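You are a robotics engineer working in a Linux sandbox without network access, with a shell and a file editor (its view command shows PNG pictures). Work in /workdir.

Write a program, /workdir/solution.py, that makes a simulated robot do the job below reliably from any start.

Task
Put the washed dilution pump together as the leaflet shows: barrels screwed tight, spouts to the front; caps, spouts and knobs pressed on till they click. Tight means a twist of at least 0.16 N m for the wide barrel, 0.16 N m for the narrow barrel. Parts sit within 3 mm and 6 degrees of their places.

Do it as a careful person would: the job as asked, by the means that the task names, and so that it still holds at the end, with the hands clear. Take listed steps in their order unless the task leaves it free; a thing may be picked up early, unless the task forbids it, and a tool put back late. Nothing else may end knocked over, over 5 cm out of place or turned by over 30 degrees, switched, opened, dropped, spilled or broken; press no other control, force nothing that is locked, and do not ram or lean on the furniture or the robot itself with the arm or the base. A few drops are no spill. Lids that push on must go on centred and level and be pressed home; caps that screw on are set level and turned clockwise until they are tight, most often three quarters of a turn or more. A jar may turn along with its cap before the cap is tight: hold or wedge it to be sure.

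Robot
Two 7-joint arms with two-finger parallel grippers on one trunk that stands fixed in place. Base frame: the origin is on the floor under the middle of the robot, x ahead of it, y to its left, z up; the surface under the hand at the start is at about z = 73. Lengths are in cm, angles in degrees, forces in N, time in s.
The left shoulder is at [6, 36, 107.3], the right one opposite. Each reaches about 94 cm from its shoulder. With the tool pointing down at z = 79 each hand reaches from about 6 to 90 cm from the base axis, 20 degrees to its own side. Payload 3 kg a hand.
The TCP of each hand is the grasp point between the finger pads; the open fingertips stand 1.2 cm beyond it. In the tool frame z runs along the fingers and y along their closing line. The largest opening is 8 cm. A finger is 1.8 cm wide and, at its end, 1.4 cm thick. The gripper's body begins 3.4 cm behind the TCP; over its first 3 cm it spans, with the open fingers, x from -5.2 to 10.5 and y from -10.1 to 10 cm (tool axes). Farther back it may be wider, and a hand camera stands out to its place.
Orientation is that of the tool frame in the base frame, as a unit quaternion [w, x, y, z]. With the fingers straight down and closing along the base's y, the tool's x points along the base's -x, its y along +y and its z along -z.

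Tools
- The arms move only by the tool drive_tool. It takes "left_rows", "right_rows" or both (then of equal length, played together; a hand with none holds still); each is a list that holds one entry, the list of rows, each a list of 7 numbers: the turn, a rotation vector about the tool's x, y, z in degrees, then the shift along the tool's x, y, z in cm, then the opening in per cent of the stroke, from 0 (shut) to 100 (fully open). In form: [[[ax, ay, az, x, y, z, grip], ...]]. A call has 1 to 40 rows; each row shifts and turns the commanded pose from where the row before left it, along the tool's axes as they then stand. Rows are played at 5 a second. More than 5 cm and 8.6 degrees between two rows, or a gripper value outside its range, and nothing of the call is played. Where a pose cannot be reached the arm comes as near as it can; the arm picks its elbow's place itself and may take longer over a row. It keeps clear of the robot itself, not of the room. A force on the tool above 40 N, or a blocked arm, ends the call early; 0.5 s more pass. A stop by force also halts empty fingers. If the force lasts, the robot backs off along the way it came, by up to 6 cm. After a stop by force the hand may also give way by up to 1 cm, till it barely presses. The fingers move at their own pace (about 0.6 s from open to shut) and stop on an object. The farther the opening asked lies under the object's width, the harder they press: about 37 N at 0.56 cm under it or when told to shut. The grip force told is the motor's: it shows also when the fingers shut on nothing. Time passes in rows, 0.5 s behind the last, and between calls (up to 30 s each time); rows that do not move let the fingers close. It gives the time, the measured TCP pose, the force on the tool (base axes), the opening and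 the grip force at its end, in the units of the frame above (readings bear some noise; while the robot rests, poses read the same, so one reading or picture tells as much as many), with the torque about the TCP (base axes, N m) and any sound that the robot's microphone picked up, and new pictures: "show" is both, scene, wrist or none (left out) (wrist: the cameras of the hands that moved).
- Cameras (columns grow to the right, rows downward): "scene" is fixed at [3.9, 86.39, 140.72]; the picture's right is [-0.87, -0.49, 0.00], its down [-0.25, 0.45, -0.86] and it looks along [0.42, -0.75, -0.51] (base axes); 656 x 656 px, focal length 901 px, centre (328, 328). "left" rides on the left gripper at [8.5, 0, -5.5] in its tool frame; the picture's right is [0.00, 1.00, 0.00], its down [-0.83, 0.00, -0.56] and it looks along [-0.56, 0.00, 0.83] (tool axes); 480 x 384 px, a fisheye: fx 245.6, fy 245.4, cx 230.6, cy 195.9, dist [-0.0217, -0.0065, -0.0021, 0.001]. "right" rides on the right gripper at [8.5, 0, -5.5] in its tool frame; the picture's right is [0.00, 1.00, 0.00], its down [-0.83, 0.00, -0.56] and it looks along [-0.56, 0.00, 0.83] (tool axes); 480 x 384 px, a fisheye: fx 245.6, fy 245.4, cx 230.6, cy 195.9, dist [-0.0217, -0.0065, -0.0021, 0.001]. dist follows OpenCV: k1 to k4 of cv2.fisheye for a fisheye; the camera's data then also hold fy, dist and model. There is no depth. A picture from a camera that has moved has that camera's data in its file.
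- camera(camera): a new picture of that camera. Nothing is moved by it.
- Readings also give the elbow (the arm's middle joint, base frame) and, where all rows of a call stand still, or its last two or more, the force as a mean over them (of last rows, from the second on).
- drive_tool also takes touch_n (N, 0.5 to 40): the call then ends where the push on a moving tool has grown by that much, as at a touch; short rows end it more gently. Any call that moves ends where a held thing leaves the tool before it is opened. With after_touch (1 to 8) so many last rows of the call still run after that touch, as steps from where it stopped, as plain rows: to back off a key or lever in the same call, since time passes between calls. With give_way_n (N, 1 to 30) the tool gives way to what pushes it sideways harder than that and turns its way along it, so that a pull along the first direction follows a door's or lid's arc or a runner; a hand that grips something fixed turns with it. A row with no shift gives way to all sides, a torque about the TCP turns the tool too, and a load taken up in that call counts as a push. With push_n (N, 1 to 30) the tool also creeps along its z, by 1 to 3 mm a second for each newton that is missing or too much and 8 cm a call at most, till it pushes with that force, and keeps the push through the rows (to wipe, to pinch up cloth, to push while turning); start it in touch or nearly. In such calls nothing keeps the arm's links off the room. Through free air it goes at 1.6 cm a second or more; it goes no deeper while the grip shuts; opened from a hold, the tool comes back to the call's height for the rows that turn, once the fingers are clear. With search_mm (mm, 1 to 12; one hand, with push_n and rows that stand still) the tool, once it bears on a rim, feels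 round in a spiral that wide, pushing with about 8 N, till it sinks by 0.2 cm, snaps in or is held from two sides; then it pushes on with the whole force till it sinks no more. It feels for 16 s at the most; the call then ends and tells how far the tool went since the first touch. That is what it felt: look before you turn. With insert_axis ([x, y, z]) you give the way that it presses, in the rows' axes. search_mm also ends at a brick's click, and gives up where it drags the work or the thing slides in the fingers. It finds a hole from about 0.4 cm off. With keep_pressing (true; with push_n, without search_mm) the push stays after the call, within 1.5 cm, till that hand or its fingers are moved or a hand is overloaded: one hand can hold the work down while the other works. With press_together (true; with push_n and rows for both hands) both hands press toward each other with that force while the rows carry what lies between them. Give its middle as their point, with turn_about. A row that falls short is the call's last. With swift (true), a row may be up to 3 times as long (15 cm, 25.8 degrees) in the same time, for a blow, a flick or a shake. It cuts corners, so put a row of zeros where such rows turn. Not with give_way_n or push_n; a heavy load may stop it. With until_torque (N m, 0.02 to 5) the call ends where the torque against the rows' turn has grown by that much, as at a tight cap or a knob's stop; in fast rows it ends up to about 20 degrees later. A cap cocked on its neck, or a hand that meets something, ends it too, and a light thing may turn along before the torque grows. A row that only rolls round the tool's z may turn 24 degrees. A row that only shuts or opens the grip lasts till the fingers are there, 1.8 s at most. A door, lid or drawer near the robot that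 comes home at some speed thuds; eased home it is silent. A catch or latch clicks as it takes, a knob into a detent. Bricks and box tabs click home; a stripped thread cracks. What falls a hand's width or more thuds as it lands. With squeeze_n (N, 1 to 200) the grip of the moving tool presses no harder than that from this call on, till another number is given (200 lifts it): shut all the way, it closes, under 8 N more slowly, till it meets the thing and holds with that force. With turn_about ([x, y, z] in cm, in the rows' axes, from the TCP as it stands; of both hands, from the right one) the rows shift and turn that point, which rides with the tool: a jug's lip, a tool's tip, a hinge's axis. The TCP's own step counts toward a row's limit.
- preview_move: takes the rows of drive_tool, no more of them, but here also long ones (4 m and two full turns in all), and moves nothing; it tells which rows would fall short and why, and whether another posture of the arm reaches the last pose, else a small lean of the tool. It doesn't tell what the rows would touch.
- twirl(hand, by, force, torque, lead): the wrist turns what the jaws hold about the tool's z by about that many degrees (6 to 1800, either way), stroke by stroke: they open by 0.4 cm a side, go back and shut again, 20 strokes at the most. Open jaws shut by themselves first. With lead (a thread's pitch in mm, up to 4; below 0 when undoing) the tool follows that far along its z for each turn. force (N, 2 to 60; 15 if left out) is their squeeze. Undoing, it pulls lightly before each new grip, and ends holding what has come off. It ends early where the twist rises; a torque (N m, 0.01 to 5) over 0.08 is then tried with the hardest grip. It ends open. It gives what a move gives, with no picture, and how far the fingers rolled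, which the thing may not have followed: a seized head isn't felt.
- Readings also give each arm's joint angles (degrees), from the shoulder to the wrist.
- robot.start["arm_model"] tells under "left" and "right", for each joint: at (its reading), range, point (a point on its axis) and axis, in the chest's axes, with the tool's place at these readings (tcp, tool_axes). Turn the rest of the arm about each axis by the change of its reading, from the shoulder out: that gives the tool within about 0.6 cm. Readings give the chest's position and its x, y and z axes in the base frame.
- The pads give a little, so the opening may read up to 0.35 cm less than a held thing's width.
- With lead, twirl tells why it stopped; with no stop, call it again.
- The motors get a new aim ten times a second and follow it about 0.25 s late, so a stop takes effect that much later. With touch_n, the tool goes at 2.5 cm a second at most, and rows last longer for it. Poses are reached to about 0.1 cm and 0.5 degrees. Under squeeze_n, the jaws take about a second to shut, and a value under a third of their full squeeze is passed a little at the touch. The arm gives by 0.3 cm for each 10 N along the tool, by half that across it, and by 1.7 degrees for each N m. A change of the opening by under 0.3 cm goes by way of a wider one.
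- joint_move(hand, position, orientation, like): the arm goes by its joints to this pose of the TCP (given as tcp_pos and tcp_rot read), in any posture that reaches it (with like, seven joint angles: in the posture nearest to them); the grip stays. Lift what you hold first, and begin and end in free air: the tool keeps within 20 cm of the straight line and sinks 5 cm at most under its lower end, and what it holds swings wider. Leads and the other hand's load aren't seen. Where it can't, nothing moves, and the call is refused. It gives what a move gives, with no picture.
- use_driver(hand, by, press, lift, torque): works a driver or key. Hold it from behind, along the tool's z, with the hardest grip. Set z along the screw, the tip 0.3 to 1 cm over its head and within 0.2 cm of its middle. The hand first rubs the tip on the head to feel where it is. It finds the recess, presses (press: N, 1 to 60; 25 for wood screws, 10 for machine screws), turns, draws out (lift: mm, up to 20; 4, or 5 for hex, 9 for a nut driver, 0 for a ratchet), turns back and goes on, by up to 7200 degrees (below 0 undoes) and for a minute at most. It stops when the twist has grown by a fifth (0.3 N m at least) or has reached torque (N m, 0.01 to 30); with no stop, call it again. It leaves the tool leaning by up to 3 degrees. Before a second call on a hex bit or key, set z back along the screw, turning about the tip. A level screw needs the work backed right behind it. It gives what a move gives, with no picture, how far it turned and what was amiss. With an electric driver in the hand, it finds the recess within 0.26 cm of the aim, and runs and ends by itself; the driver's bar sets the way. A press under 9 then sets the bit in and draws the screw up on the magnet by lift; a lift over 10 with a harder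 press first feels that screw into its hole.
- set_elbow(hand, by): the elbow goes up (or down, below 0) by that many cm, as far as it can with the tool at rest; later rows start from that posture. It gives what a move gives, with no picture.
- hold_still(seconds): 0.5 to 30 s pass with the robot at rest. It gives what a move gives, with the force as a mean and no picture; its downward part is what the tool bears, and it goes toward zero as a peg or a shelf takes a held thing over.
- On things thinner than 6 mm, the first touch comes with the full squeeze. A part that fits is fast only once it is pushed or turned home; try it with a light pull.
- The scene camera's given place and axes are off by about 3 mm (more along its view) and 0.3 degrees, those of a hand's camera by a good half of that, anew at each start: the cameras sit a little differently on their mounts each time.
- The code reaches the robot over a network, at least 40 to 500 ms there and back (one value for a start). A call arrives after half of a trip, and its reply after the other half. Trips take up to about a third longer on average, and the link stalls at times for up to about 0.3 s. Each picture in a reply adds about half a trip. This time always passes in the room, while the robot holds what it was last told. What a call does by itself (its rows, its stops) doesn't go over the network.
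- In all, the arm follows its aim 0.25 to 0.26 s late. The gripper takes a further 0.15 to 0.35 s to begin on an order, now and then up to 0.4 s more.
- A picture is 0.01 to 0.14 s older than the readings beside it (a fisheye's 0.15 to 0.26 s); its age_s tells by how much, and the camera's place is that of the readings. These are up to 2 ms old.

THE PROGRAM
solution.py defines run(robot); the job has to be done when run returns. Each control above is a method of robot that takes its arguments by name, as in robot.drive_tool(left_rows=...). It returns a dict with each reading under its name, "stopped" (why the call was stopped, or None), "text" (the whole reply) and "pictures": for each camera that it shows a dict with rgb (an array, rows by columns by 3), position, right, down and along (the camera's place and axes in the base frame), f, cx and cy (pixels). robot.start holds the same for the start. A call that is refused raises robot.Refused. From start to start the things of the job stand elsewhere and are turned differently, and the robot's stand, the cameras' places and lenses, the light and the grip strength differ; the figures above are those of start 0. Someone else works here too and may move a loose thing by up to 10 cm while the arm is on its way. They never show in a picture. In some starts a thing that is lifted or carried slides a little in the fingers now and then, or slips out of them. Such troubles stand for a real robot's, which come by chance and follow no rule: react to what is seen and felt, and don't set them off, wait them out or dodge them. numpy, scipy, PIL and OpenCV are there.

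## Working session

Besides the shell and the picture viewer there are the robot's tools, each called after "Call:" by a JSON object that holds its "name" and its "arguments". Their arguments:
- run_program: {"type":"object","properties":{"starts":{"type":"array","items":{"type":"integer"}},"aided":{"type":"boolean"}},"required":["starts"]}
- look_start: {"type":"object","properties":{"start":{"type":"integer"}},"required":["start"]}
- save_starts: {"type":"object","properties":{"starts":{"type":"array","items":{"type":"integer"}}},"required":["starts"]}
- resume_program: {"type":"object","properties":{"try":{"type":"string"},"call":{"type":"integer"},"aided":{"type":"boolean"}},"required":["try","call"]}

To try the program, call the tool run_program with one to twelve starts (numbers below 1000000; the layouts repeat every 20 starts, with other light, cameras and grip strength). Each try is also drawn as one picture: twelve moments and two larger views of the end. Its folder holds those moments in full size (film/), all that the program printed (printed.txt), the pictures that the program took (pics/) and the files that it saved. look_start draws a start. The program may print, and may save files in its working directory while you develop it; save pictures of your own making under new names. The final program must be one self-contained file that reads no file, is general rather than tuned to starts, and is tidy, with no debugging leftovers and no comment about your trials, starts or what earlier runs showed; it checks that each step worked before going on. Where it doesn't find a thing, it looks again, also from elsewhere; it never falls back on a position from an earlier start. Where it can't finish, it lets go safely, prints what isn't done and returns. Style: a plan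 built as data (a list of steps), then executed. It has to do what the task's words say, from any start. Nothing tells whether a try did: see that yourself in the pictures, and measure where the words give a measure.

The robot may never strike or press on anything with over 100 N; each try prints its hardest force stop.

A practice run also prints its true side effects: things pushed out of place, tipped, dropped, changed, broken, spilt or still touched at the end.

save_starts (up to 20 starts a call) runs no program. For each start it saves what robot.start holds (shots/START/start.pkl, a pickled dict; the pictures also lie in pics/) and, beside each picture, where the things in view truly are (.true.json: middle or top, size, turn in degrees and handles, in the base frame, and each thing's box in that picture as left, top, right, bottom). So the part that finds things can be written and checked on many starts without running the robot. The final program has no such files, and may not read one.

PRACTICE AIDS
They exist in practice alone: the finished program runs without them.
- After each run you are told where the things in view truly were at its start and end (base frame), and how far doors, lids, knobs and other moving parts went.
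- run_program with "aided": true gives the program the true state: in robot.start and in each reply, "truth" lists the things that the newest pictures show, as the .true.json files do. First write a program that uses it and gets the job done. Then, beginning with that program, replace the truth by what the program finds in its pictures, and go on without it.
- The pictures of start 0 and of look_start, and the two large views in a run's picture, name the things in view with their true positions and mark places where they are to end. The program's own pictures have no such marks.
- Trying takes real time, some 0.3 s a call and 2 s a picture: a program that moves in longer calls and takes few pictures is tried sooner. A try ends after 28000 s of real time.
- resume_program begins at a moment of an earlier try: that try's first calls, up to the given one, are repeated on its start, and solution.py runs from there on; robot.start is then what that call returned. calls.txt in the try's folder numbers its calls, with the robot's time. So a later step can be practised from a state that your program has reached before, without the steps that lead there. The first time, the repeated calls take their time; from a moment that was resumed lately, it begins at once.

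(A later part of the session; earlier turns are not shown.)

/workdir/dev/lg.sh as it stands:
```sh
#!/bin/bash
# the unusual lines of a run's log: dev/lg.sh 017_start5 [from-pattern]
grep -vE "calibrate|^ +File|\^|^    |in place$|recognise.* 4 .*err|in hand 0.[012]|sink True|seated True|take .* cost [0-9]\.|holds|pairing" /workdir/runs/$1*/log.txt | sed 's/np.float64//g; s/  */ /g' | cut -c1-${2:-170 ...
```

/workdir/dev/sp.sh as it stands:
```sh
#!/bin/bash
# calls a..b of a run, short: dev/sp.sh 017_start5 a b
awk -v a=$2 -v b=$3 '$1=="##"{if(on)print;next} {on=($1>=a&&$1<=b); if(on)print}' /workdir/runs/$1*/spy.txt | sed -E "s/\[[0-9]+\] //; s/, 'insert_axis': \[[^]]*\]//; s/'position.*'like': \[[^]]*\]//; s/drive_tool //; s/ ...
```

Call:
{"name": "run_program", "arguments": {"starts": [0,1,10,7,8,4,17,9], "aided": true}}

```text
start 0: the program ran to its end; ended at 2083 s after 707 calls; force stops 0; side effects: none; picture: runs/018_start0/film.png
truly, at the start (base frame, cm): large valve ball middle [28.8, 16.4, 73.9], turned -174.0 degrees; blue valve cage middle [41.3, 9.0, 74.3], turned 38.0 degrees; wide plunger middle [34.2, 4.6, 77.7], turned -109.0 degrees; small valve ball middle [65.4, -14.4, 74.4], turned 41.0 degrees; orange valve cage middle [77.5, 8.5, 74.3], turned -55.0 degrees; narrow plunger middle [67.7, -18.0, 78.5], turned 176.0 degrees; handle bar middle [71.7, -24.3, 75.2], turned 176.0 degrees; wide barrel middle [59.5, 14.8, 78.0], turned -106.0 degrees; blue barrel cap middle [70.0, 16.5, 73.6], turned -97.0 degrees; spout middle [60.0, 26.3, 77.2], turned 180.0 degrees; red knob middle [55.2, 41.9, 73.9], turned 101.0 degrees; narrow barrel middle [76.2, -18.6, 78.0], turned 176.0 degrees; orange barrel cap middle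 [69.8, 1.2, 74.4], turned 45.0 degrees; spout middle [77.8, -10.1, 77.2], turned 176.0 degrees; red knob middle [69.0, -5.1, 74.7], turned 109.0 degrees; white spray button middle [51.2, -35.5, 83.9], slid to -0.0 (shut 0.0, open 0.5)
truly, at the end (base frame, cm): blue valve cage middle [54.6, -2.5, 79.3], turned -44.0 degrees; wide plunger middle [54.6, -2.5, 85.4], turned 56.0 degrees; orange valve cage middle [54.5, -11.5, 79.3], turned -167.0 degrees; narrow plunger middle [54.6, -11.5, 85.4], turned 179.0 degrees; handle bar middle [57.8, -8.4, 87.5], turned 44.0 degrees; wide barrel middle [54.6, -2.5, 82.3], turned 45.0 degrees; blue barrel cap middle [54.6, -2.5, 86.4], turned -14.0 degrees; spout middle [47.2, -11.5, 80.1], turned -90.0 degrees; red knob middle [32.4, -6.1, 74.0], turned -155.0 degrees; narrow barrel middle [54.6, -11.5, 82.3], turned 65.0 degrees; orange barrel cap middle [54.6, -11.5, 86.5], turned -114.0 degrees; spout middle [47.2, -2.5, 80.1], turned -90.0 degrees; red knob middle [61.3, -5.8, 74.0], turned -3.0 degrees; blue spray button middle [52.0, 45.0, 83.7], slid to -0.0 (shut 0.0, open 0.5); white spray button middle [51.2, -35.5, 83.9], slid to -0.0 (shut 0.0, open 0.5); blue spray head middle [52.0, 45.0, 80.5], turned 0.0 degrees
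truly, parts that move: white spray button slides from 0 (shut) to 5 (open) mm: -0 at the start, -0 to -0 on the way, -0 at the end; blue spray button slides from 0 (shut) to 5 (open) mm: -0 at the start, -0 to -0 on the way, -0 at the end; flip lid of the solution bottle turns from 0 (shut) to 150 (open) degrees: -0 at the start, -0 to -0 on the way, -0 at the end; green spray button slides from 0 (shut) to 5 (open) mm: -0 at the start, -0 to -0 on the way, -0 at the end; purple spray button slides from 0 (shut) to 5 (open) mm: -0 at the start, -0 to -0 on the way, -0 at the end; dip tube of the white head turns from -32 (shut) to 32 (open) degrees: -0.1 at the start, -0.1 to -0.1 on the way, -0.1 at the end

start 1: the program ran to its end; ended at 2142 s after 724 calls; force stops 1, the hardest at 40 N; side effects: none; picture: runs/018_start1/film.png
truly, at the start (base frame, cm): large valve ball middle [31.8, 33.5, 73.9], turned -68.0 degrees; blue valve cage middle [56.8, 11.9, 75.1], turned 167.0 degrees; wide plunger middle [46.9, 21.5, 78.5], turned 138.0 degrees; small valve ball middle [81.4, -0.7, 74.4], turned 130.0 degrees; orange valve cage middle [73.8, -10.7, 75.1], turned -73.0 degrees; narrow plunger middle [68.5, -17.1, 78.5], turned -179.0 degrees; handle bar middle [73.1, -23.0, 75.2], turned -179.0 degrees; wide barrel middle [61.8, 18.2, 78.0], turned -98.0 degrees; blue barrel cap middle [71.8, 10.1, 73.6], turned 87.0 degrees; spout middle [60.0, 26.3, 77.2], turned 180.0 degrees; red knob middle [53.6, 42.6, 73.9], turned -156.0 degrees; narrow barrel middle [77.0, -16.9, 78.0], turned -179.0 degrees; orange barrel cap middle [75.1, -30.8, 73.6], turned 61.0 degrees; spout middle [77.8, -8.3, 77.2], turned -179.0 degrees; red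 knob middle [80.8, 9.7, 73.9], turned 99.0 degrees; white spray button middle [51.2, -35.5, 83.9], slid to -0.0 (shut 0.0, open 0.5)
truly, at the end (base frame, cm): blue valve cage middle [55.0, -2.4, 79.3], turned -117.0 degrees; wide plunger middle [55.0, -2.4, 85.4], turned -102.0 degrees; orange valve cage middle [54.7, -11.4, 79.3], turned -31.0 degrees; narrow plunger middle [54.7, -11.4, 85.4], turned -119.0 degrees; handle bar middle [54.9, -6.9, 88.6], turned 88.0 degrees; wide barrel middle [54.9, -2.4, 82.3], turned -131.0 degrees; blue barrel cap middle [55.0, -2.4, 86.5], turned 78.0 degrees; spout middle [47.6, -2.3, 80.1], turned -91.0 degrees; red knob middle [38.1, 8.0, 74.0], turned -1.0 degrees; narrow barrel middle [54.7, -11.4, 82.3], turned 134.0 degrees; orange barrel cap middle [54.7, -11.4, 86.5], turned -7.0 degrees; spout middle [47.4, -11.2, 80.1], turned -92.0 degrees; red knob middle [54.9, -2.4, 90.1], turned 10.0 degrees; blue spray button middle [52.1, 45.7, 83.7], slid to -0.0 (shut 0.0, open 0.5); white spray button middle [51.2, -35.5, 83.9], slid to -0.0 (shut 0.0, open 0.5); blue spray head middle [52.1, 45.7, 80.5], turned 3.0 degrees
truly, parts that move: white spray button slides from 0 (shut) to 5 (open) mm: -0 at the start, -0 to -0 on the way, -0 at the end; blue spray button slides from 0 (shut) to 5 (open) mm: -0 at the start, -0 to -0 on the way, -0 at the end; flip lid of the solution bottle turns from 0 (shut) to 150 (open) degrees: -0 at the start, -0 to -0 on the way, -0 at the end; green spray button slides from 0 (shut) to 5 (open) mm: -0 at the start, -0 to -0 on the way, -0 at the end; purple spray button slides from 0 (shut) to 5 (open) mm: -0 at the start, -0 to -0 on the way, -0 at the end

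start 10: the program ran to its end; ended at 2388 s after 760 calls; force stops 0; side effects: none; picture: runs/018_start10/film.png
truly, at the start (base frame, cm): large valve ball middle [37.2, 23.1, 73.9], turned -135.0 degrees; blue valve cage middle [71.9, 16.4, 74.3], turned -162.0 degrees; wide plunger middle [44.1, 17.6, 78.1], turned 18.0 degrees; small valve ball middle [60.9, -30.8, 73.6], turned -42.0 degrees; orange valve cage middle [74.0, 9.6, 74.3], turned 142.0 degrees; narrow plunger middle [68.0, -18.8, 78.5], turned -180.0 degrees; handle bar middle [72.5, -24.8, 75.2], turned -180.0 degrees; wide barrel middle [57.3, 14.0, 78.0], turned -79.0 degrees; blue barrel cap middle [45.5, 35.8, 74.3], turned -126.0 degrees; spout middle [60.0, 26.3, 77.2], turned -180.0 degrees; red knob middle [51.3, 40.2, 74.0], turned -172.0 degrees; narrow barrel middle [76.5, -18.8, 78.0], turned -180.0 degrees; orange barrel cap middle [81.0, -1.1, 74.4], turned 103.0 degrees; spout middle [77.5, -10.2, 77.2], turned -180.0 degrees; red knob middle [71.1, -13.1, 74.7], turned 160.0 degrees; white spray button middle [51.3, -35.5, 83.9], slid to -0.0 (shut 0.0, open 0.5)
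truly, at the end (base frame, cm): blue valve cage middle [54.6, -2.5, 79.3], turned 82.0 degrees; wide plunger middle [54.6, -2.6, 85.4], turned -180.0 degrees; orange valve cage middle [54.5, -11.5, 79.3], turned 92.0 degrees; narrow plunger middle [54.5, -11.6, 85.4], turned 163.0 degrees; handle bar middle [54.5, -7.1, 88.6], turned 89.0 degrees; wide barrel middle [54.6, -2.5, 82.3], turned 47.0 degrees; blue barrel cap middle [54.6, -2.5, 86.4], turned -131.0 degrees; spout middle [47.3, -2.5, 80.1], turned -89.0 degrees; red knob middle [41.4, -27.6, 73.9], turned -88.0 degrees; narrow barrel middle [54.6, -11.5, 82.3], turned 35.0 degrees; orange barrel cap middle [54.5, -11.5, 86.5], turned -10.0 degrees; spout middle [47.2, -11.5, 80.1], turned -91.0 degrees; red knob middle [54.6, -2.6, 90.0], turned -80.0 degrees; blue spray button middle [52.0, 45.0, 83.7], slid to -0.0 (shut 0.0, open 0.5); white spray button middle [51.3, -35.5, 83.9], slid to -0.0 (shut 0.0, open 0.5); blue spray head middle [52.0, 45.0, 80.5], turned 0.0 degrees
truly, parts that move: white spray button slides from 0 (shut) to 5 (open) mm: -0 at the start, -0 to -0 on the way, -0 at the end; blue spray button slides from 0 (shut) to 5 (open) mm: -0 at the start, -0 to -0 on the way, -0 at the end; flip lid of the solution bottle turns from 0 (shut) to 150 (open) degrees: -0 at the start, -0 to -0 on the way, -0 at the end; green spray button slides from 0 (shut) to 5 (open) mm: -0 at the start, -0 to -0 on the way, -0 at the end; purple spray button slides from 0 (shut) to 5 (open) mm: -0 at the start, -0 to -0 on the way, -0 at the end; dip tube of the purple head turns from -32 (shut) to 32 (open) degrees: -0.1 at the start, -0.1 to -0.1 on the way, -0.1 at the end; dip tube of the white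 head turns from -32 (shut) to 32 (open) degrees: -0.1 at the start, -0.1 to -0.1 on the way, -0.1 at the end

start 7: the program ran to its end; ended at 1259 s after 384 calls; force stops 0; side effects: none; picture: runs/018_start7/film.png
truly, at the start (base frame, cm): large valve ball middle [46.7, 12.8, 73.9], turned -112.0 degrees; blue valve cage middle [31.5, 16.1, 74.3], turned -177.0 degrees; wide plunger middle [61.7, 27.4, 78.5], turned -178.0 degrees; small valve ball middle [68.9, -21.9, 74.4], turned -111.0 degrees; orange valve cage middle [73.2, -13.8, 75.1], turned -40.0 degrees; narrow plunger middle [73.0, -23.8, 78.5], turned 180.0 degrees; handle bar middle [77.5, -29.8, 75.2], turned 180.0 degrees; wide barrel middle [66.7, 4.3, 78.0], turned 160.0 degrees; blue barrel cap middle [44.5, 34.5, 73.6], turned 151.0 degrees; spout middle [65.0, 21.3, 77.2], turned 180.0 degrees; red knob middle [66.0, 15.7, 74.7], turned 157.0 degrees; narrow barrel middle [81.5, -23.8, 78.0], turned 180.0 degrees; orange barrel cap middle [75.0, 0.1, 73.6], turned -155.0 degrees; spout middle [82.5, -15.2, 77.2], turned 180.0 degrees; red knob middle [80.7, -7.2, 74.7], turned -91.0 degrees; white spray button middle [56.2, -40.5, 83.9], slid to -0.0 (shut 0.0, open 0.5)
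truly, at the end (base frame, cm): blue valve cage middle [59.5, -7.5, 79.3], turned 81.0 degrees; wide plunger middle [59.6, -7.6, 85.4], turned 130.0 degrees; orange valve cage middle [59.6, -16.6, 79.3], turned 64.0 degrees; narrow plunger middle [59.6, -16.5, 85.4], turned -130.0 degrees; handle bar middle [59.6, -12.1, 88.6], turned -90.0 degrees; wide barrel middle [59.6, -7.5, 82.3], turned 40.0 degrees; blue barrel cap middle [59.6, -7.5, 86.4], turned -128.0 degrees; spout middle [52.2, -7.5, 80.1], turned -90.0 degrees; red knob middle [59.6, -16.6, 90.0], turned 127.0 degrees; narrow barrel middle [59.6, -16.5, 82.3], turned 127.0 degrees; orange barrel cap middle [59.6, -16.5, 86.4], turned 51.0 degrees; spout middle [52.1, -16.6, 80.2], turned -90.0 degrees; red knob middle [59.6, -7.6, 90.0], turned -80.0 degrees; white spray button middle [56.2, -40.5, 83.9], slid to -0.0 (shut 0.0, open 0.5); blue spray button middle [57.0, 40.0, 83.7], slid to -0.0 (shut 0.0, open 0.5); white spray head middle [56.2, -40.5, 80.7], turned 70.0 degrees
truly, parts that move: white spray button slides from 0 (shut) to 5 (open) mm: -0 at the start, -0 to -0 on the way, -0 at the end; blue spray button slides from 0 (shut) to 5 (open) mm: -0 at the start, -0 to -0 on the way, -0 at the end; green spray button slides from 0 (shut) to 5 (open) mm: -0 at the start, -0 to -0 on the way, -0 at the end; flip lid of the solution bottle turns from 0 (shut) to 150 (open) degrees: -0 at the start, -0 to -0 on the way, -0 at the end; purple spray button slides from 0 (shut) to 5 (open) mm: -0 at the start, -0 to -0 on the way, -0 at the end

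start 8: the program ran to its end; ended at 1484 s after 431 calls; force stops 0; side effects: none; picture: runs/018_start8/film.png
truly, at the start (base frame, cm): large valve ball middle [80.6, 7.8, 73.9], turned 149.0 degrees; blue valve cage middle [49.3, 40.8, 74.3], turned -84.0 degrees; wide plunger middle [59.6, 37.8, 78.5], turned -108.0 degrees; small valve ball middle [68.2, 0.5, 74.4], turned 29.0 degrees; orange valve cage middle [64.4, -31.5, 74.3], turned 123.0 degrees; narrow plunger middle [68.0, -18.8, 78.5], turned 180.0 degrees; handle bar middle [72.5, -24.8, 75.2], turned 180.0 degrees; wide barrel middle [62.5, 10.6, 78.0], turned 40.0 degrees; blue barrel cap middle [52.1, 28.0, 74.4], turned 119.0 degrees; spout middle [60.1, 26.3, 77.2], turned -174.0 degrees; red knob middle [49.4, 9.9, 74.7], turned -121.0 degrees; narrow barrel middle [76.5, -18.8, 78.0], turned 180.0 degrees; orange barrel cap middle [63.1, -8.8, 74.4], turned -69.0 degrees; spout middle [77.5, -10.2, 77.2], turned 180.0 degrees; red knob middle [81.1, -20.2, 74.7], turned 105.0 degrees; purple spray button middle [63.9, -37.3, 83.7], slid to -0.0 (shut 0.0, open 0.5)
truly, at the end (base frame, cm): blue valve cage middle [54.7, -2.5, 79.3], turned 160.0 degrees; wide plunger middle [54.6, -2.5, 85.4], turned 164.0 degrees; orange valve cage middle [54.7, -11.5, 79.3], turned 24.0 degrees; narrow plunger middle [54.6, -11.6, 85.4], turned -166.0 degrees; handle bar middle [72.5, -24.7, 75.2], turned 179.0 degrees; wide barrel middle [54.6, -2.5, 82.3], turned -21.0 degrees; blue barrel cap middle [54.6, -2.5, 86.4], turned -105.0 degrees; spout middle [60.0, 27.6, 75.4], turned -175.0 degrees; red knob middle [49.4, 9.9, 74.7], turned -121.0 degrees; narrow barrel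 middle [54.6, -11.5, 82.3], turned 129.0 degrees; orange barrel cap middle [54.6, -11.5, 86.4], turned -93.0 degrees; spout middle [47.3, -2.5, 80.1], turned -90.0 degrees; red knob middle [81.1, -20.1, 74.7], turned 104.0 degrees; blue spray button middle [52.0, 45.0, 83.7], slid to -0.0 (shut 0.0, open 0.5); white spray button middle [51.2, -35.5, 83.9], slid to -0.0 (shut 0.0, open 0.5); blue spray head middle [52.0, 45.0, 80.5], turned 0.0 degrees
truly, parts that move: purple spray button slides from 0 (shut) to 5 (open) mm: -0 at the start, -0 to -0 on the way, -0 at the end; flip lid of the solution bottle turns from 0 (shut) to 150 (open) degrees: -0 at the start, -0 to -0 on the way, -0 at the end; blue spray button slides from 0 (shut) to 5 (open) mm: -0 at the start, -0 to -0 on the way, -0 at the end; white spray button slides from 0 (shut) to 5 (open) mm: -0 at the start, -0 to -0 on the way, -0 at the end; green spray button slides from 0 (shut) to 5 (open) mm: -0 at the start, -0 to -0 on the way, -0 at the end; dip tube of the blue head turns from -32 (shut) to 32 (open) degrees: -0.1 at the start, -0.1 to -0.1 on the way, -0.1 at the end; pink spray button slides from 0 (shut) to 5 (open) mm: -0 at the start, -0 to -0 on the way, -0 at the end

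start 4: the program ran to its end; ended at 777 s after 259 calls; force stops 0; side effects: none; picture: runs/018_start4/film.png
truly, at the start (base frame, cm): large valve ball middle [34.0, 27.1, 73.9], turned 132.0 degrees; blue valve cage middle [41.2, 18.0, 74.3], turned -36.0 degrees; wide plunger middle [58.2, 36.6, 78.5], turned 94.0 degrees; small valve ball middle [75.3, -0.3, 74.4], turned -153.0 degrees; orange valve cage middle [83.5, -14.8, 74.0], turned 82.0 degrees; narrow plunger middle [68.0, -18.8, 78.5], turned 180.0 degrees; handle bar middle [72.5, -24.8, 75.2], turned 180.0 degrees; wide barrel middle [62.2, 13.7, 78.0], turned -171.0 degrees; blue barrel cap middle [50.4, 37.2, 74.4], turned -76.0 degrees; spout middle [60.2, 25.2, 77.2], turned -179.0 degrees; red knob middle [79.8, 17.2, 73.9], turned -110.0 degrees; narrow barrel middle [76.5, -18.8, 78.0], turned 180.0 degrees; orange barrel cap middle [76.6, 9.7, 73.6], turned -94.0 degrees; spout middle [77.5, -10.2, 77.2], turned 180.0 degrees; red knob middle [66.5, -31.3, 73.9], turned 15.0 degrees; white spray button middle [51.2, -35.5, 83.9], slid to -0.0 (shut 0.0, open 0.5)
truly, at the end (base frame, cm): blue valve cage middle [54.6, -2.5, 79.4], turned 89.0 degrees; wide plunger middle [58.2, 36.6, 78.5], turned 94.0 degrees; orange valve cage middle [70.2, -43.9, 74.0], turned -73.0 degrees; narrow plunger middle [68.0, -18.8, 78.5], turned 180.0 degrees; handle bar middle [72.5, -24.8, 75.2], turned 180.0 degrees; wide barrel middle [62.2, 13.7, 78.0], turned -171.0 degrees; blue barrel cap middle [50.4, 37.2, 74.4], turned -76.0 degrees; spout middle [60.2, 25.2, 77.2], turned -179.0 degrees; red knob middle [79.8, 17.2, 73.9], turned -110.0 degrees; narrow barrel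 middle [76.5, -18.8, 78.0], turned 180.0 degrees; orange barrel cap middle [76.6, 9.7, 73.6], turned -94.0 degrees; spout middle [77.5, -10.2, 77.2], turned 180.0 degrees; red knob middle [66.5, -31.3, 73.9], turned 15.0 degrees; blue spray button middle [52.0, 45.0, 83.7], slid to -0.0 (shut 0.0, open 0.5); white spray button middle [51.2, -35.5, 83.9], slid to -0.0 (shut 0.0, open 0.5); blue spray head middle [52.0, 45.0, 80.5], turned 0.0 degrees
truly, parts that move: white spray button slides from 0 (shut) to 5 (open) mm: -0 at the start, -0 to -0 on the way, -0 at the end; blue spray button slides from 0 (shut) to 5 (open) mm: -0 at the start, -0 to -0 on the way, -0 at the end; flip lid of the solution bottle turns from 0 (shut) to 150 (open) degrees: -0 at the start, -0 to -0 on the way, -0 at the end; green spray button slides from 0 (shut) to 5 (open) mm: -0 at the start, -0 to -0 on the way, -0 at the end; dip tube of the white head turns from -32 (shut) to 32 (open) degrees: -0.1 at the start, -0.1 to -0.1 on the way, -0.1 at the end; pink spray button slides from 0 (shut) to 5 (open) mm: -0 at the start, -0 to -0 on the way, -0 at the end

start 17: the program ran to its end; ended at 681 s after 141 calls; force stops 0; side effects: none; picture: runs/018_start17/film.png
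truly, at the start (base frame, cm): large valve ball middle [57.4, 7.5, 73.9], turned 6.0 degrees; blue valve cage middle [43.4, 28.4, 74.3], turned -134.0 degrees; wide plunger middle [58.0, 13.8, 78.5], turned 145.0 degrees; small valve ball middle [70.7, -26.0, 73.6], turned -112.0 degrees; orange valve cage middle [90.5, 9.9, 74.3], turned 99.0 degrees; narrow plunger middle [79.1, -19.5, 78.5], turned 178.0 degrees; handle bar middle [83.4, -25.6, 75.2], turned 178.0 degrees; wide barrel middle [70.0, 14.5, 78.0], turned -32.0 degrees; blue barrel cap middle [45.2, 21.9, 73.6], turned 89.0 degrees; spout middle [70.0, 26.3, 77.2], turned 180.0 degrees; red knob middle [70.0, 41.3, 73.9], turned -49.0 degrees; narrow barrel middle [87.6, -19.7, 78.0], turned 178.0 degrees; orange barrel cap middle [75.5, 0.2, 74.3], turned -44.0 degrees; spout middle [88.8, -11.1, 77.2], turned 178.0 degrees; red knob middle [82.8, 5.9, 73.9], turned -97.0 degrees; white spray button middle [61.2, -35.5, 83.9], slid to -0.0 (shut 0.0, open 0.5)
truly, at the end (base frame, cm): blue valve cage middle [64.6, -2.5, 79.4], turned -110.0 degrees; wide plunger middle [58.0, 13.8, 78.5], turned 145.0 degrees; orange valve cage middle [89.5, 6.3, 74.0], turned 118.0 degrees; narrow plunger middle [79.1, -19.5, 78.5], turned 178.0 degrees; handle bar middle [83.4, -25.6, 75.2], turned 178.0 degrees; wide barrel middle [70.0, 14.5, 78.0], turned -32.0 degrees; blue barrel cap middle [45.2, 21.9, 73.6], turned 89.0 degrees; spout middle [70.0, 26.3, 77.2], turned 180.0 degrees; red knob middle [70.0, 41.3, 73.9], turned -49.0 degrees; narrow barrel middle [87.6, -19.7, 78.0], turned 178.0 degrees; orange barrel cap middle [75.5, 0.2, 74.3], turned -44.0 degrees; spout middle [88.8, -11.1,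 77.2], turned 178.0 degrees; red knob middle [82.8, 5.9, 73.9], turned -97.0 degrees; blue spray button middle [62.0, 45.0, 83.7], slid to -0.0 (shut 0.0, open 0.5); white spray button middle [61.2, -35.5, 83.9], slid to -0.0 (shut 0.0, open 0.5); blue spray head middle [62.0, 45.0, 80.5], turned 0.0 degrees
truly, parts that move: white spray button slides from 0 (shut) to 5 (open) mm: -0 at the start, -0 to -0 on the way, -0 at the end; blue spray button slides from 0 (shut) to 5 (open) mm: -0 at the start, -0 to -0 on the way, -0 at the end; pink spray button slides from 0 (shut) to 5 (open) mm: -0 at the start, -0 to -0 on the way, -0 at the end; green spray button slides from 0 (shut) to 5 (open) mm: -0 at the start, -0 to -0 on the way, -0 at the end; flip lid of the solution bottle turns from 0 (shut) to 150 (open) degrees: -0 at the start, -0 to -0 on the way, -0 at the end; purple spray button slides from 0 (shut) to 5 (open) mm: -0 at the start, -0 to -0 on the way, -0 at the end; dip tube of the purple head turns from -32 (shut) to 32 (open) degrees: -0.1 at the start, -0.1 to -0.1 on the way, -0.1 at the end

start 9: the program ran to its end; ended at 984 s after 317 calls; force stops 0; side effects: none; picture: runs/018_start9/film.png
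truly, at the start (base frame, cm): large valve ball middle [52.1, 9.3, 74.7], turned 67.0 degrees; blue valve cage middle [54.6, 28.9, 75.1], turned 64.0 degrees; wide plunger middle [63.7, 35.4, 78.5], turned 1.0 degrees; small valve ball middle [63.7, -17.3, 74.4], turned 116.0 degrees; orange valve cage middle [66.2, 2.8, 75.1], turned -34.0 degrees; narrow plunger middle [67.5, -17.9, 78.5], turned 179.0 degrees; handle bar middle [71.9, -24.0, 75.2], turned 179.0 degrees; wide barrel middle [60.7, 13.8, 78.0], turned -73.0 degrees; blue barrel cap middle [79.0, 11.6, 73.6], turned 125.0 degrees; spout middle [60.0, 26.3, 77.2], turned 180.0 degrees; red knob middle [63.8, 30.5, 74.7], turned 177.0 degrees; narrow barrel middle [76.0, -18.0, 78.0], turned 179.0 degrees; orange barrel cap middle [71.9, -10.9, 74.4], turned 3.0 degrees; spout middle [77.2, -9.5, 77.2], turned 179.0 degrees; red knob middle [39.7, 0.3, 73.9], turned -47.0 degrees; white spray button middle [51.2, -35.5, 83.9], slid to -0.0 (shut 0.0, open 0.5)
truly, at the end (base frame, cm): wide plunger middle [54.5, -2.5, 85.4], turned 85.0 degrees; handle bar middle [54.6, -7.1, 88.6], turned 91.0 degrees; wide barrel middle [54.6, -2.5, 82.3], turned -136.0 degrees; blue barrel cap middle [54.6, -2.5, 86.4], turned -75.0 degrees; spout middle [47.3, -2.5, 80.1], turned -90.0 degrees; red knob middle [54.6, -11.5, 90.0], turned 134.0 degrees; narrow barrel middle [54.6, -11.5, 82.3], turned 127.0 degrees; orange barrel cap middle [54.6, -11.5, 86.4], turned -60.0 degrees; spout middle [47.3, -11.5, 80.1], turned -90.0 degrees; red knob middle [54.5, -2.5, 90.0], turned 24.0 degrees; blue spray button middle [52.0, 45.0, 83.7], slid to -0.0 (shut 0.0, open 0.5); white spray button middle [51.2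, -35.5, 83.9], slid to -0.0 (shut 0.0, open 0.5); blue spray head middle [52.0, 45.0, 80.5], turned 0.0 degrees; white spray head middle [51.2, -35.5, 80.7], turned 70.0 degrees; pink spray button middle [58.2, -38.2, 83.7], slid to -0.0 (shut 0.0, open 0.5); pink spray head middle [58.2, -38.2, 80.5], turned -140.0 degrees
truly, parts that move: white spray button slides from 0 (shut) to 5 (open) mm: -0 at the start, -0 to -0 on the way, -0 at the end; blue spray button slides from 0 (shut) to 5 (open) mm: -0 at the start, -0 to -0 on the way, -0 at the end; flip lid of the solution bottle turns from 0 (shut) to 150 (open) degrees: -0 at the start, -0 to -0 on the way, -0 at the end; green spray button slides from 0 (shut) to 5 (open) mm: -0 at the start, -0 to -0 on the way, -0 at the end; purple spray button slides from 0 (shut) to 5 (open) mm: -0 at the start, -0 to -0 on the way, -0 at the end; pink spray button slides from 0 (shut) to 5 (open) mm: -0 at the start, -0 to -0 on the way, -0 at the end
```

```bash
cd /workdir; for s in 0 1; do echo == $s; dev/lg.sh 018_start$s/ 150 2>/dev/null | head -0; done; ls runs | grep 018; echo; sed -i 's#runs/\$1\*/#runs/$1/#' dev/lg.sh dev/sp.sh; dev/lg.sh 018_start0 150
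```

```text
== 0
== 1
018_start0
018_start1
018_start10
018_start17
018_start4
018_start7
018_start8
018_start9

[7 t24] survey 31s base [52.84 -7.01 73. ] -0.0 8478 large ball 29,16; small ball 65,-14; blue cage 41,9; orange cage 77,9; wide barrel 59,15; narrow 
[46 t148] take right cost 11.7 tilt 15 yaw 160 pitch 15 w 1.2 [ 65.41 -14.45 75.28]
[76 t219] the blue cage slipped from the fingers
[80 t226] recognise blue cage 4 0.3s [(28, 'right'), (29, 'right')] NO
[80 t226] recognise blue cage 18 3.6s [(28, 'right'), (29, 'right')] ('at [41.63 8.63 74.44] err [-0.07 -0.07 0.14] tilt 2/0', (0.7))
[244 t845] take left cost 13.4 tilt 32 yaw -65 pitch 28 w 0.5 [77.8 -9.6 80.15]
[310 t1029] base 0.33->0.33 True [0. 0. 0.] [(89, 'right')]
[314 t1039] base 0.34->0.34 True [0. 0. 0.] [(90, 'right')]
[319 t1053] take left cost 12.9 tilt 33 yaw -89 pitch 150 w 2.1 [57.24 42.19 74.67]
[332 t1091] left it
[350 t1134] take right cost 10.1 tilt 12 yaw -53 pitch 165 w 2.1 [38.24 12. 74.45]
[364 t1177] left it
[385 t1227] sink False [-0.13 -0.4 0.93] tilt 0 
[407 t1279] seated False [(109, 'right')] 0.05 at [ 54.54 -11.55 89.97] err [-0.86 -8.35 -1.63] tilt 0/14
[409 t1281] seated False [(110, 'right')] 0.01 at [ 54.54 -11.55 89.97] err [-0.86 -8.35 -1.63] tilt 0/14
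[411 t1286] seated False [(111, 'right')] 0.00 at [ 54.54 -11.55 89.97] err [-0.86 -8.35 -1.63] tilt 0/14
[411 t1286] the knob does not sit in its place
[415 t1293] recognise knob 4 0.5s [(112, 'right'), (113, 'right')] NO
[415 t1293] recognise knob 13 2.7s [(112, 'right'), (113, 'right')] ('at [ 62.54 -10.57 73.99] err [ 0.04 0.03 -0.01] tilt 2/83', (0.42))
[442 t1368] sink False [0.27 0.12 0.56] tilt 15 
[449 t1384] sink False [0.25 0.26 0.57] tilt 15 
[450 t1386] the knob would not go in
[457 t1404] left it
[475 t1454] sink False [0.08 0.12 0.79] tilt 0 
[496 t1511] the knob would not go in
[503 t1527] left it
[535 t1606] SLID [(133, 'right')] [-0.1 0.01 0.37] [-0.1 -0.6 -0. ] 0.43 at [ 54.52 -11.37 93.39] err [ 0.02 0.03 -0.41] tilt 1/80
[561 t1654] the knob would not go in
[568 t1669] left it
[584 t1721] sink False [0.03 0.19 0.89] tilt 0 
[592 t1748] sink False [0.05 0.1 0.93] tilt 0 
[599 t1775] sink False [0.01 0.1 0.98] tilt 0 
[600 t1776] the knob would not go in
[604 t1785] SLID [(144, 'right')] [-0.15 -0.01 0.35] [ 0.1 -1.3 0. ] 0.51 at [38.44 2.18 76.42] err [ 0.44 0.08 -0.48] tilt 1/91
[609 t1794] left it
[628 t1851] sink False [-0.15 0.01 0.79] tilt 0 
[635 t1877] sink False [-0.03 0.12 0.86] tilt 0 
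[642 t1904] sink False [-0.13 -0.09 0.77] tilt 0 
[643 t1905] the knob would not go in
[650 t1920] left it
[668 t1975] sink False [0.13 0.05 0.89] tilt 0 
[676 t2002] sink False [0.15 0.15 0.86] tilt 0 
[683 t2029] sink False [0.03 0.02 0.85] tilt 0 
[684 t2030] the knob would not go in
[691 t2046] left it
[705 t2078] the knob slipped from the fingers
[706 t2082] not done: knob
[707 t2082] cpu 205 MB 459
```

```bash
cd /workdir; grep -E "recognise knob|take|left it|in hand|sink|seated" runs/018_start0/log.txt | awk -F'[][ ]' '$2>=314 && $2<=480' | sed 's/np.float64//g; s/  */ /g' | cut -c1-170; echo ==1;  grep -E "recognise knob|take|left it|in hand|sink|seated|knob" runs/018_start1/log.txt | sed 's/np.float64//g; s/  */ /g' | cut -c1-170 | awk -F'[][ ]' '$2>=300' | head -60
```

```text
[314 t1039] seated True [(90, 'right')] 0.84 at [54.54 -2.55 89.97] err [-0.06 0.05 -0.03] tilt 0/0
[319 t1053] recognise knob 4 0.8s [(91, 'left'), (92, 'left')] ('at [55.06 41.85 74.05] err [-0.14 -0.05 0.15] tilt 177/180', (0.84))
[319 t1053] take left cost 12.9 tilt 33 yaw -89 pitch 150 w 2.1 [57.24 42.19 74.67]
[329 t1084] in hand 0.0 [(94, 'left')] [0. 0. 0.] [0. 0. 0.] 0.66 at [38.23 20.22 77.3 ] err [-0.07 0.02 0.1 ] tilt 177/179
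[332 t1091] left it
[336 t1100] recognise knob 4 1.3s [(95, 'left'), (96, 'left')] ('at [38.13 20.2 74.07] err [-0.07 -0.1 0.17] tilt 178/180', (0.81))
[336 t1100] take left cost 7.8 tilt 14 yaw -185 pitch 165 w 2.1 [38.13 20.18 74.57]
[343 t1120] in hand 0.0 [(98, 'left')] [0. 0. 0.] [0. 0. 0.] 0.32 at [38.18 12.28 77.29] err [-0.02 0.08 0.09] tilt 178/179
[346 t1127] left it
[350 t1134] recognise knob 4 1.6s [(99, 'left'), (100, 'left')] ('at [38.27 12. 74.09] err [-0.03 -0.1 0.19] tilt 177/180', (0.8))
[350 t1134] take right cost 10.1 tilt 12 yaw -53 pitch 165 w 2.1 [38.24 12. 74.45]
[361 t1170] in hand 0.0 [(102, 'right')] [0. 0. 0.] [0. 0. 0.] 0.29 at [36.26 -3.42 77.57] err [-0.04 0.08 0.07] tilt 112/115
[364 t1177] left it
[370 t1188] recognise knob 4 0.8s [(103, 'right'), (104, 'right')] ('at [36.43 -2.87 74.09] err [ 0.03 -0.07 0.09] tilt 12/83', (0.73))
[370 t1188] take right cost 1.7 tilt 12 yaw -10 pitch 0 w 2.1 [36.56 -2.77 74.82]
[381 t1214] in hand 0.0 [(106, 'right')] [0. 0. 0.] [0. 0. 0.] 0.26 at [ 54.5 -11.68 93.8 ] err [-0. 0.02 -0.1 ] tilt 0/85
[385 t1227] sink False [-0.13 -0.4 0.93] tilt 0 
[389 t1231] in hand 0.0 [(107, 'right')] [0. 0. 0.] [0. 0. 0.] 0.26 at [ 54.55 -11.58 93.79] err [ 0.05 -0.08 -0.11] tilt 0/83
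[394 t1252] sink True [0.84 0.53 0.39] tilt 0 
[401 t1264] in hand 0.0 [(108, 'right')] [0. 0. 0.] [0. 0. 0.] 0.34 at [ 54.85 -11.32 93.8 ] err [-0.05 0.18 -0.4 ] tilt 1/85
[405 t1274] sink True [0.83 0.67 0.68] tilt 0 click
[407 t1279] seated False [(109, 'right')] 0.05 at [ 54.54 -11.55 89.97] err [-0.86 -8.35 -1.63] tilt 0/14
[409 t1281] seated False [(110, 'right')] 0.01 at [ 54.54 -11.55 89.97] err [-0.86 -8.35 -1.63] tilt 0/14
[411 t1286] seated False [(111, 'right')] 0.00 at [ 54.54 -11.55 89.97] err [-0.86 -8.35 -1.63] tilt 0/14
[415 t1293] recognise knob 4 0.5s [(112, 'right'), (113, 'right')] NO
[415 t1293] recognise knob 13 2.7s [(112, 'right'), (113, 'right')] ('at [ 62.54 -10.57 73.99] err [ 0.04 0.03 -0.01] tilt 2/83', (0.42))
[415 t1293] take right cost 5.2 tilt 15 yaw 136 pitch 15 w 2.1 [ 62.53 -10.6 75.22]
[425 t1320] in hand 0.0 [(115, 'right')] [0. 0. 0.] [0. 0. 0.] 0.35 at [ 54.47 -11.52 93.84] err [-0.03 -0.02 -0.36] tilt 0/89
[429 t1335] sink True [0.47 0.71 0.24] tilt 15 
[436 t1346] in hand 0.0 [(116, 'right')] [0. 0. 0.] [0. 0. 0.] 0.41 at [ 54.52 -11.52 93.79] err [ 0.02 -0.02 -0.41] tilt 0/110
[442 t1368] sink False [0.27 0.12 0.56] tilt 15 
[446 t1373] in hand 0.0 [(117, 'right')] [0. 0. 0.] [0. 0. 0.] 0.34 at [ 54.51 -11.53 93.8 ] err [-0.09 -0.03 -0.5 ] tilt 0/103
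[449 t1384] sink False [0.25 0.26 0.57] tilt 15 
[454 t1396] in hand 0.0 [(118, 'right')] [0. 0. 0.] [0. 0. 0.] 0.33 at [ 40.15 -27.74 76.74] err [ 0.05 -0.04 -0.46] tilt 0/103
[457 t1404] left it
[461 t1413] recognise knob 4 0.8s [(119, 'right'), (120, 'right')] ('at [ 40.88 -27.97 74.04] err [-0.02 -0.07 0.04] tilt 7/83', (0.71))
[461 t1413] take right cost 1.2 tilt 7 yaw -42 pitch 0 w 2.1 [ 40.97 -28.02 74.79]
[470 t1432] in hand 0.0 [(122, 'right')] [0. 0. 0.] [0. 0. 0.] 0.27 at [ 54.6 -11.54 93.78] err [ 0.1 -0.04 -0.02] tilt 0/90
[475 t1454] sink False [0.08 0.12 0.79] tilt 0 
[479 t1459] in hand 0.0 [(123, 'right')] [0. 0. 0.] [0. 0. 0.] 0.21 at [ 54.51 -11.54 93.8 ] err [ 0.01 -0.14 -0.2 ] tilt 0/89
==1
[303 t967] in hand 0.0 [(88, 'left')] [0. 0. 0.] [0. 0. 0.] 0.46 at [38.29 22.25 77.29] err [-0.01 -0.05 -0.01] tilt 177/178
[306 t974] left it
[310 t982] recognise knob 4 0.7s [(89, 'left'), (90, 'left')] ('at [38.29 22.35 74.09] err [-0.01 0.05 0.19] tilt 179/180', (0.83))
[310 t982] take right cost 13.4 tilt 14 yaw -78 pitch 165 w 2.1 [38.28 22.35 74.47]
[319 t1015] in hand 0.0 [(92, 'right')] [0. 0. 0.] [0. 0. 0.] 0.39 at [35.96 28.23 77.57] err [-0.14 0.03 0.07] tilt 112/113
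[322 t1022] left it
[327 t1035] recognise knob 4 0.7s [(93, 'left'), (94, 'left')] ('at [35.21 28.43 73.99] err [ 0.01 0.03 -0.01] tilt 2/83', (0.67))
[327 t1035] take left cost 2.8 tilt 17 yaw -54 pitch 15 w 2.1 [35.2 28.4 74.74]
[335 t1055] in hand 0.0 [(96, 'left')] [0. 0. 0.] [0. 0. 0.] 0.42 at [ 54.6 -11.51 93.8 ] err [ 0. 0.09 -0.1 ] tilt 0/80
[338 t1069] sink True [ 0.68 -0.26 0.4 ] tilt 15 
[345 t1079] in hand 0.0 [(97, 'left')] [0. 0. 0.] [0. 0. 0.] 0.42 at [ 54.59 -11.5 93.85] err [-0.01 0.3 -0.25] tilt 0/90
[350 t1096] sink True [ 0.68 -0.53 -0.24] tilt 15 
[357 t1107] in hand 0.0 [(98, 'left')] [0. 0. 0.] [0. 0. 0.] 0.41 at [ 54.65 -11.48 93.8 ] err [ 0.05 0.32 -0.3 ] tilt 0/90
[360 t1118] sink False [ 0.39 -0.2 0.6 ] tilt 15 
[361 t1120] the knob would not go in
[365 t1127] in hand 0.0 [(99, 'left')] [0. 0. 0.] [0. 0. 0.] 0.35 at [38.19 22.21 76.8 ] err [-0.31 0.11 -0.3 ] tilt 0/90
[368 t1134] left it
[372 t1142] recognise knob 4 0.8s [(100, 'left'), (101, 'left')] ('at [38.19 22.42 74.04] err [-0.01 0.12 0.04] tilt 5/83', (0.72))
[372 t1142] take left cost 1.6 tilt 5 yaw -35 pitch 0 w 2.1 [38.24 22.34 74.79]
[381 t1163] in hand 0.0 [(103, 'left')] [0. 0. 0.] [0. 0. 0.] 0.32 at [ 54.53 -11.39 93.89] err [ 0.03 0.11 -0.01] tilt 0/85
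[386 t1191] sink False [ 0.77 -0.2 0.54] tilt 0 
[390 t1195] in hand 0.0 [(104, 'left')] [0. 0. 0.] [0. 0. 0.] 0.41 at [ 54.56 -11.49 93.85] err [-0.04 -0.09 -0.25] tilt 0/90
[393 t1208] sink False [-0.03 0.08 0.78] tilt 0 
[397 t1212] in hand 0.0 [(105, 'left')] [0. 0. 0.] [0. 0. 0.] 0.42 at [ 54.56 -11.47 93.84] err [-0.04 -0.07 -0.26] tilt 0/90
[400 t1233] sink False [0.09 0.06 0.71] tilt 0 
[401 t1235] the knob would not go in
[405 t1242] in hand 0.0 [(106, 'left')] [0. 0. 0.] [0. 0. 0.] 0.31 at [38.38 6.16 76.7 ] err [-0.12 -0.04 -0.3 ] tilt 0/90
[408 t1249] left it
[412 t1256] recognise knob 4 0.8s [(107, 'left'), (108, 'left')] ('at [38.41 6.53 73.99] err [ 0.01 0.13 -0.01] tilt 3/83', (0.76))
[412 t1256] take left cost 0.9 tilt 3 yaw -42 pitch 0 w 2.1 [38.4 6.58 74.74]
[420 t1272] in hand 0.0 [(110, 'left')] [0. 0. 0.] [0. 0. 0.] 0.52 at [ 54.65 -11.47 93.81] err [-0.05 0.13 -0.09] tilt 0/88
[423 t1294] sink False [-0.06 -0.12 0.83] tilt 0 
[427 t1298] in hand 0.0 [(111, 'left')] [0. 0. 0.] [0. 0. 0.] 0.52 at [ 54.77 -11.28 93.83] err [-0.03 0.12 -0.17] tilt 0/94
[430 t1319] sink False [-0.05 0. 0.82] tilt 0 
[434 t1323] in hand 0.0 [(112, 'left')] [0. 0. 0.] [0. 0. 0.] 0.52 at [ 54.8 -11.28 93.8 ] err [-0. 0.12 -0.2 ] tilt 0/95
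[439 t1363] sink False [ 0.01 -0.05 0.76] tilt 0 
[440 t1364] the knob would not go in
[444 t1372] in hand 0.0 [(113, 'left')] [0. 0. 0.] [0. 0. 0.] 0.46 at [36.24 0.26 76.76] err [-0.06 0.06 -0.14] tilt 0/98
[447 t1378] left it
[451 t1385] recognise knob 4 0.8s [(114, 'left'), (115, 'left')] ('at [36.26 0.56 74.07] err [0.06 0.06 0.07] tilt 8/83', (0.73))
[451 t1385] take right cost 2.3 tilt 8 yaw 79 pitch 0 w 2.1 [36.19 0.65 74.81]
[464 t1415] in hand 0.0 [(118, 'right')] [0. 0. 0.] [0. 0. 0.] 0.46 at [ 54.76 -11.32 93.8 ] err [-0.04 0.08 -0.6 ] tilt 0/92
[466 t1419] sink True [0.02 0.02 0.44] tilt 0 
[473 t1430] in hand 0.0 [(119, 'right')] [0. 0. 0.] [0. 0. 0.] 0.16 at [ 54.76 -11.33 93.75] err [ 0.56 -0.03 -1.45] tilt 0/157
[475 t1435] sink True [-0.01 0.01 -0.19] tilt 0 
[482 t1445] in hand 0.0 [(120, 'right')] [0. 0. 0.] [0. 0. 0.] 0.32 at [ 54.7 -11.29 93.79] err [ 1.1 0.01 -1.51] tilt 0/140
[484 t1450] sink True [ 0.03 -0.04 -0.34] tilt 0 
[488 t1458] the knob would not go in
[492 t1464] in hand 0.0 [(121, 'right')] [0. 0. 0.] [0. 0. 0.] 0.31 at [38.24 6.27 76.84] err [ 0.94 -0.53 -1.46] tilt 0/138
[495 t1471] left it
[499 t1478] recognise knob 4 0.8s [(122, 'right'), (123, 'right')] ('at [38.4 6.18 73.99] err [0. 0.08 0.09] tilt 177/180', (0.83))
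[499 t1478] take right cost 8.7 tilt 12 yaw 214 pitch 165 w 2.1 [38.41 6.21 74.5 ]
[509 t1510] in hand 0.0 [(125, 'right')] [0. 0. 0.] [0. 0. 0.] 0.38 at [36.04 0.48 77.62] err [ 0.04 -0.02 0.02] tilt 112/116
[512 t1517] left it
[517 t1525] recognise knob 4 0.9s [(126, 'right'), (127, 'right')] ('at [35.57 0.9 74.06] err [-0.03 -0.1 0.06] tilt 9/83', (0.68))
[517 t1525] take right cost 0.5 tilt 9 yaw 45 pitch 0 w 2.1 [35.56 1.03 74.79]
[525 t1545] in hand 0.0 [(129, 'right')] [0. 0. 0.] [0. 0. 0.] 0.28 at [ 54.81 -11.32 93.84] err [ 0.01 -0.42 -0.06] tilt 0/93
[528 t1566] sink False [-0.13 0.09 1.03] tilt 0 
[532 t1570] in hand 0.0 [(130, 'right')] [0. 0. 0.] [0. 0. 0.] 0.28 at [ 54.71 -11.35 93.86] err [ 0.01 -0.45 -0.04] tilt 0/92
[535 t1591] sink False [0.13 0.05 1.03] tilt 0 
```

```bash
cd /workdir; for s in 8 4 17; do echo == $s; dev/lg.sh 018_start$s 150 | head -70; done
```

```text
== 8
[7 t23] survey 31s base [52.9 -6.94 72.99] -0.1 8078 large ball 81,8; small ball 68,1; blue cage 49,41; orange cage 64,-31; wide barrel 62,11; narrow 
[52 t157] the fingers did not get the small ball
[94 t238] take left cost 18.4 tilt 5 yaw -90 pitch 135 w 3.1 [47.71 40.25 74.38]
[102 t273] the fingers did not get the blue cage
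[108 t282] take left cost 16.7 tilt 0 yaw -187 pitch 131 w 3.068661585589332 [47.61 41.27 75.08]
[122 t331] left it
[255 t860] take right cost 10.9 tilt 42 yaw -28 pitch 60 w 3.6 [62.93 -8.61 74.99]
[281 t933] the spout slipped from the fingers
[285 t940] recognise spout 4 4.8s [(84, 'left'), (85, 'left')] NO
[285 t940] recognise spout 18 4.6s [(84, 'left'), (85, 'left')] NO
[289 t965] recognise spout 4 4.9s [(86, 'left'), (87, 'left')] NO
[289 t965] recognise spout 18 4.6s [(86, 'left'), (87, 'left')] NO
[289 t965] the spout is not where it was
[296 t1001] the spout has been moved
[322 t1075] survey 16s base [52.9 -6.93 73.01] -0.0 6814 spout 88,-32; handle bar 72,-25; knob 49,10; knob 81,-20
[330 t1115] recognise spout 4 5.1s [(102, 'right'), (103, 'right')] NO
[330 t1115] recognise spout 13 4.8s [(102, 'right'), (103, 'right')] NO
[332 t1128] there is no room to take the spout
[342 t1166] take right cost 21.6 tilt 41 yaw 15 pitch 40 w 0.5 [ 88.61 -32.29 79.16]
[349 t1194] the fingers did not get the spout
[356 t1205] recognise spout 4 5.0s [(110, 'right'), (111, 'right')] NO
[356 t1205] recognise spout 13 4.8s [(110, 'right'), (111, 'right')] NO
[360 t1222] recognise spout 4 5.1s [(111, 'right'), (112, 'right')] NO
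[360 t1222] recognise spout 13 5.0s [(111, 'right'), (112, 'right')] ('at [ 89.4 -31.63 76.19] err [ 42.1 -29.13 -3.91] tilt 2/0', (0.38))
[360 t1222] there is no room to take the spout
[373 t1271] recognise spout 4 5.1s [(115, 'right'), (116, 'right')] NO
[373 t1271] recognise spout 13 5.0s [(115, 'right'), (116, 'right')] NO
[377 t1289] there is no room to take the spout
[395 t1352] recognise spout 4 5.5s [(122, 'right'), (123, 'right')] NO
[395 t1352] recognise spout 13 5.2s [(122, 'right'), (123, 'right')] ('at [ 77.02 -26.11 77.24] err [ 29.72 -23.61 -2.86] tilt 4/0', (0.38))
[395 t1352] take right cost 14.7 tilt 34 yaw 173 pitch 35 w 0.5 [ 77.43 -26.19 80.24]
[398 t1371] the spout has been moved
[404 t1385] recognise spout 4 5.7s [(125, 'right'), (126, 'right')] NO
[404 t1385] recognise spout 13 4.3s [(125, 'right'), (126, 'right')] ('at [ 85.24 -32.12 77.54] err [ 37.94 -29.62 -2.56] tilt 1/0', (0.39))
[404 t1385] take right cost 16.9 tilt 29 yaw -14 pitch 28 w 0.5 [ 84.97 -32.05 80.56]
[413 t1415] the fingers did not get the spout
[421 t1434] recognise spout 4 5.1s [(128, 'right'), (129, 'right')] NO
[421 t1434] recognise spout 13 4.6s [(128, 'right'), (129, 'right')] NO
[425 t1451] there is no room to take the spout
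[430 t1484] not done: spout, handle bar, knob, knob
[431 t1484] cpu 387 MB 432
== 4
[7 t21] survey 33s base [52.86 -7.03 73. ] 0.0 8689 large ball 34,27; small ball 75,-0; blue cage 41,18; orange cage 83,-15; wide barrel 62,14; narrow
[86 t221] take right cost 16.7 tilt 14 yaw -16 pitch 120 w 2.1 [ 83.44 -14.75 74.5 ]
[101 t260] left it
[109 t276] take right cost 10.2 tilt 34 yaw 105 pitch 75 w 2.1 [ 40.23 -27.66 74.66]
[122 t316] left it
[186 t476] take right cost 11.7 tilt 7 yaw 76 pitch 105 w 2.1 [ 40.33 -27.68 74.41]
[197 t509] left it
[227 t592] the orange cage slipped from the fingers
[231 t600] recognise orange cage 4 0.3s [(61, 'right'), (62, 'right')] NO
[231 t600] recognise orange cage 18 4.2s [(61, 'right'), (62, 'right')] NO
[233 t608] recognise orange cage 4 0.2s [(62, 'right'), (63, 'right')] NO
[233 t608] recognise orange cage 18 4.8s [(62, 'right'), (63, 'right')] NO
[235 t618] recognise orange cage 4 0.2s [(63, 'right'), (64, 'right')] NO
[235 t618] recognise orange cage 18 4.1s [(63, 'right'), (64, 'right')] NO
[235 t618] the orange cage is not where it was
[243 t649] survey 9s base [52.83 -7.03 73.04] 0.0 7661 orange cage 70,-43; wide barrel 62,14; narrow barrel 76,-19; wide plunger 58,37; narrow plunger
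[249 t676] there is no room to take the orange cage
[258 t777] not done: orange cage, wide barrel, narrow barrel, wide plunger, narrow plunger, blue cap, orange cap, spout, spout, handle bar, knob, knob
[259 t777] cpu 247 MB 368
== 17
[7 t22] survey 32s base [62.93 -7.1 73. ] 0.1 7888 large ball 57,7; small ball 70,-26; blue cage 43,28; orange cage 90,10; wide barrel 70,14; narrow b
[89 t250] take left cost 55.0 tilt 31 yaw -200 pitch 30 w 1.2 [88.48 8.03 75.89]
[95 t270] the fingers did not get the orange cage
[99 t278] there is no room to take the orange cage
[140 t681] not done: orange cage, wide barrel, narrow barrel, wide plunger, narrow plunger, blue cap, orange cap, spout, spout, handle bar, knob, knob
[141 t681] cpu 500 MB 324
```

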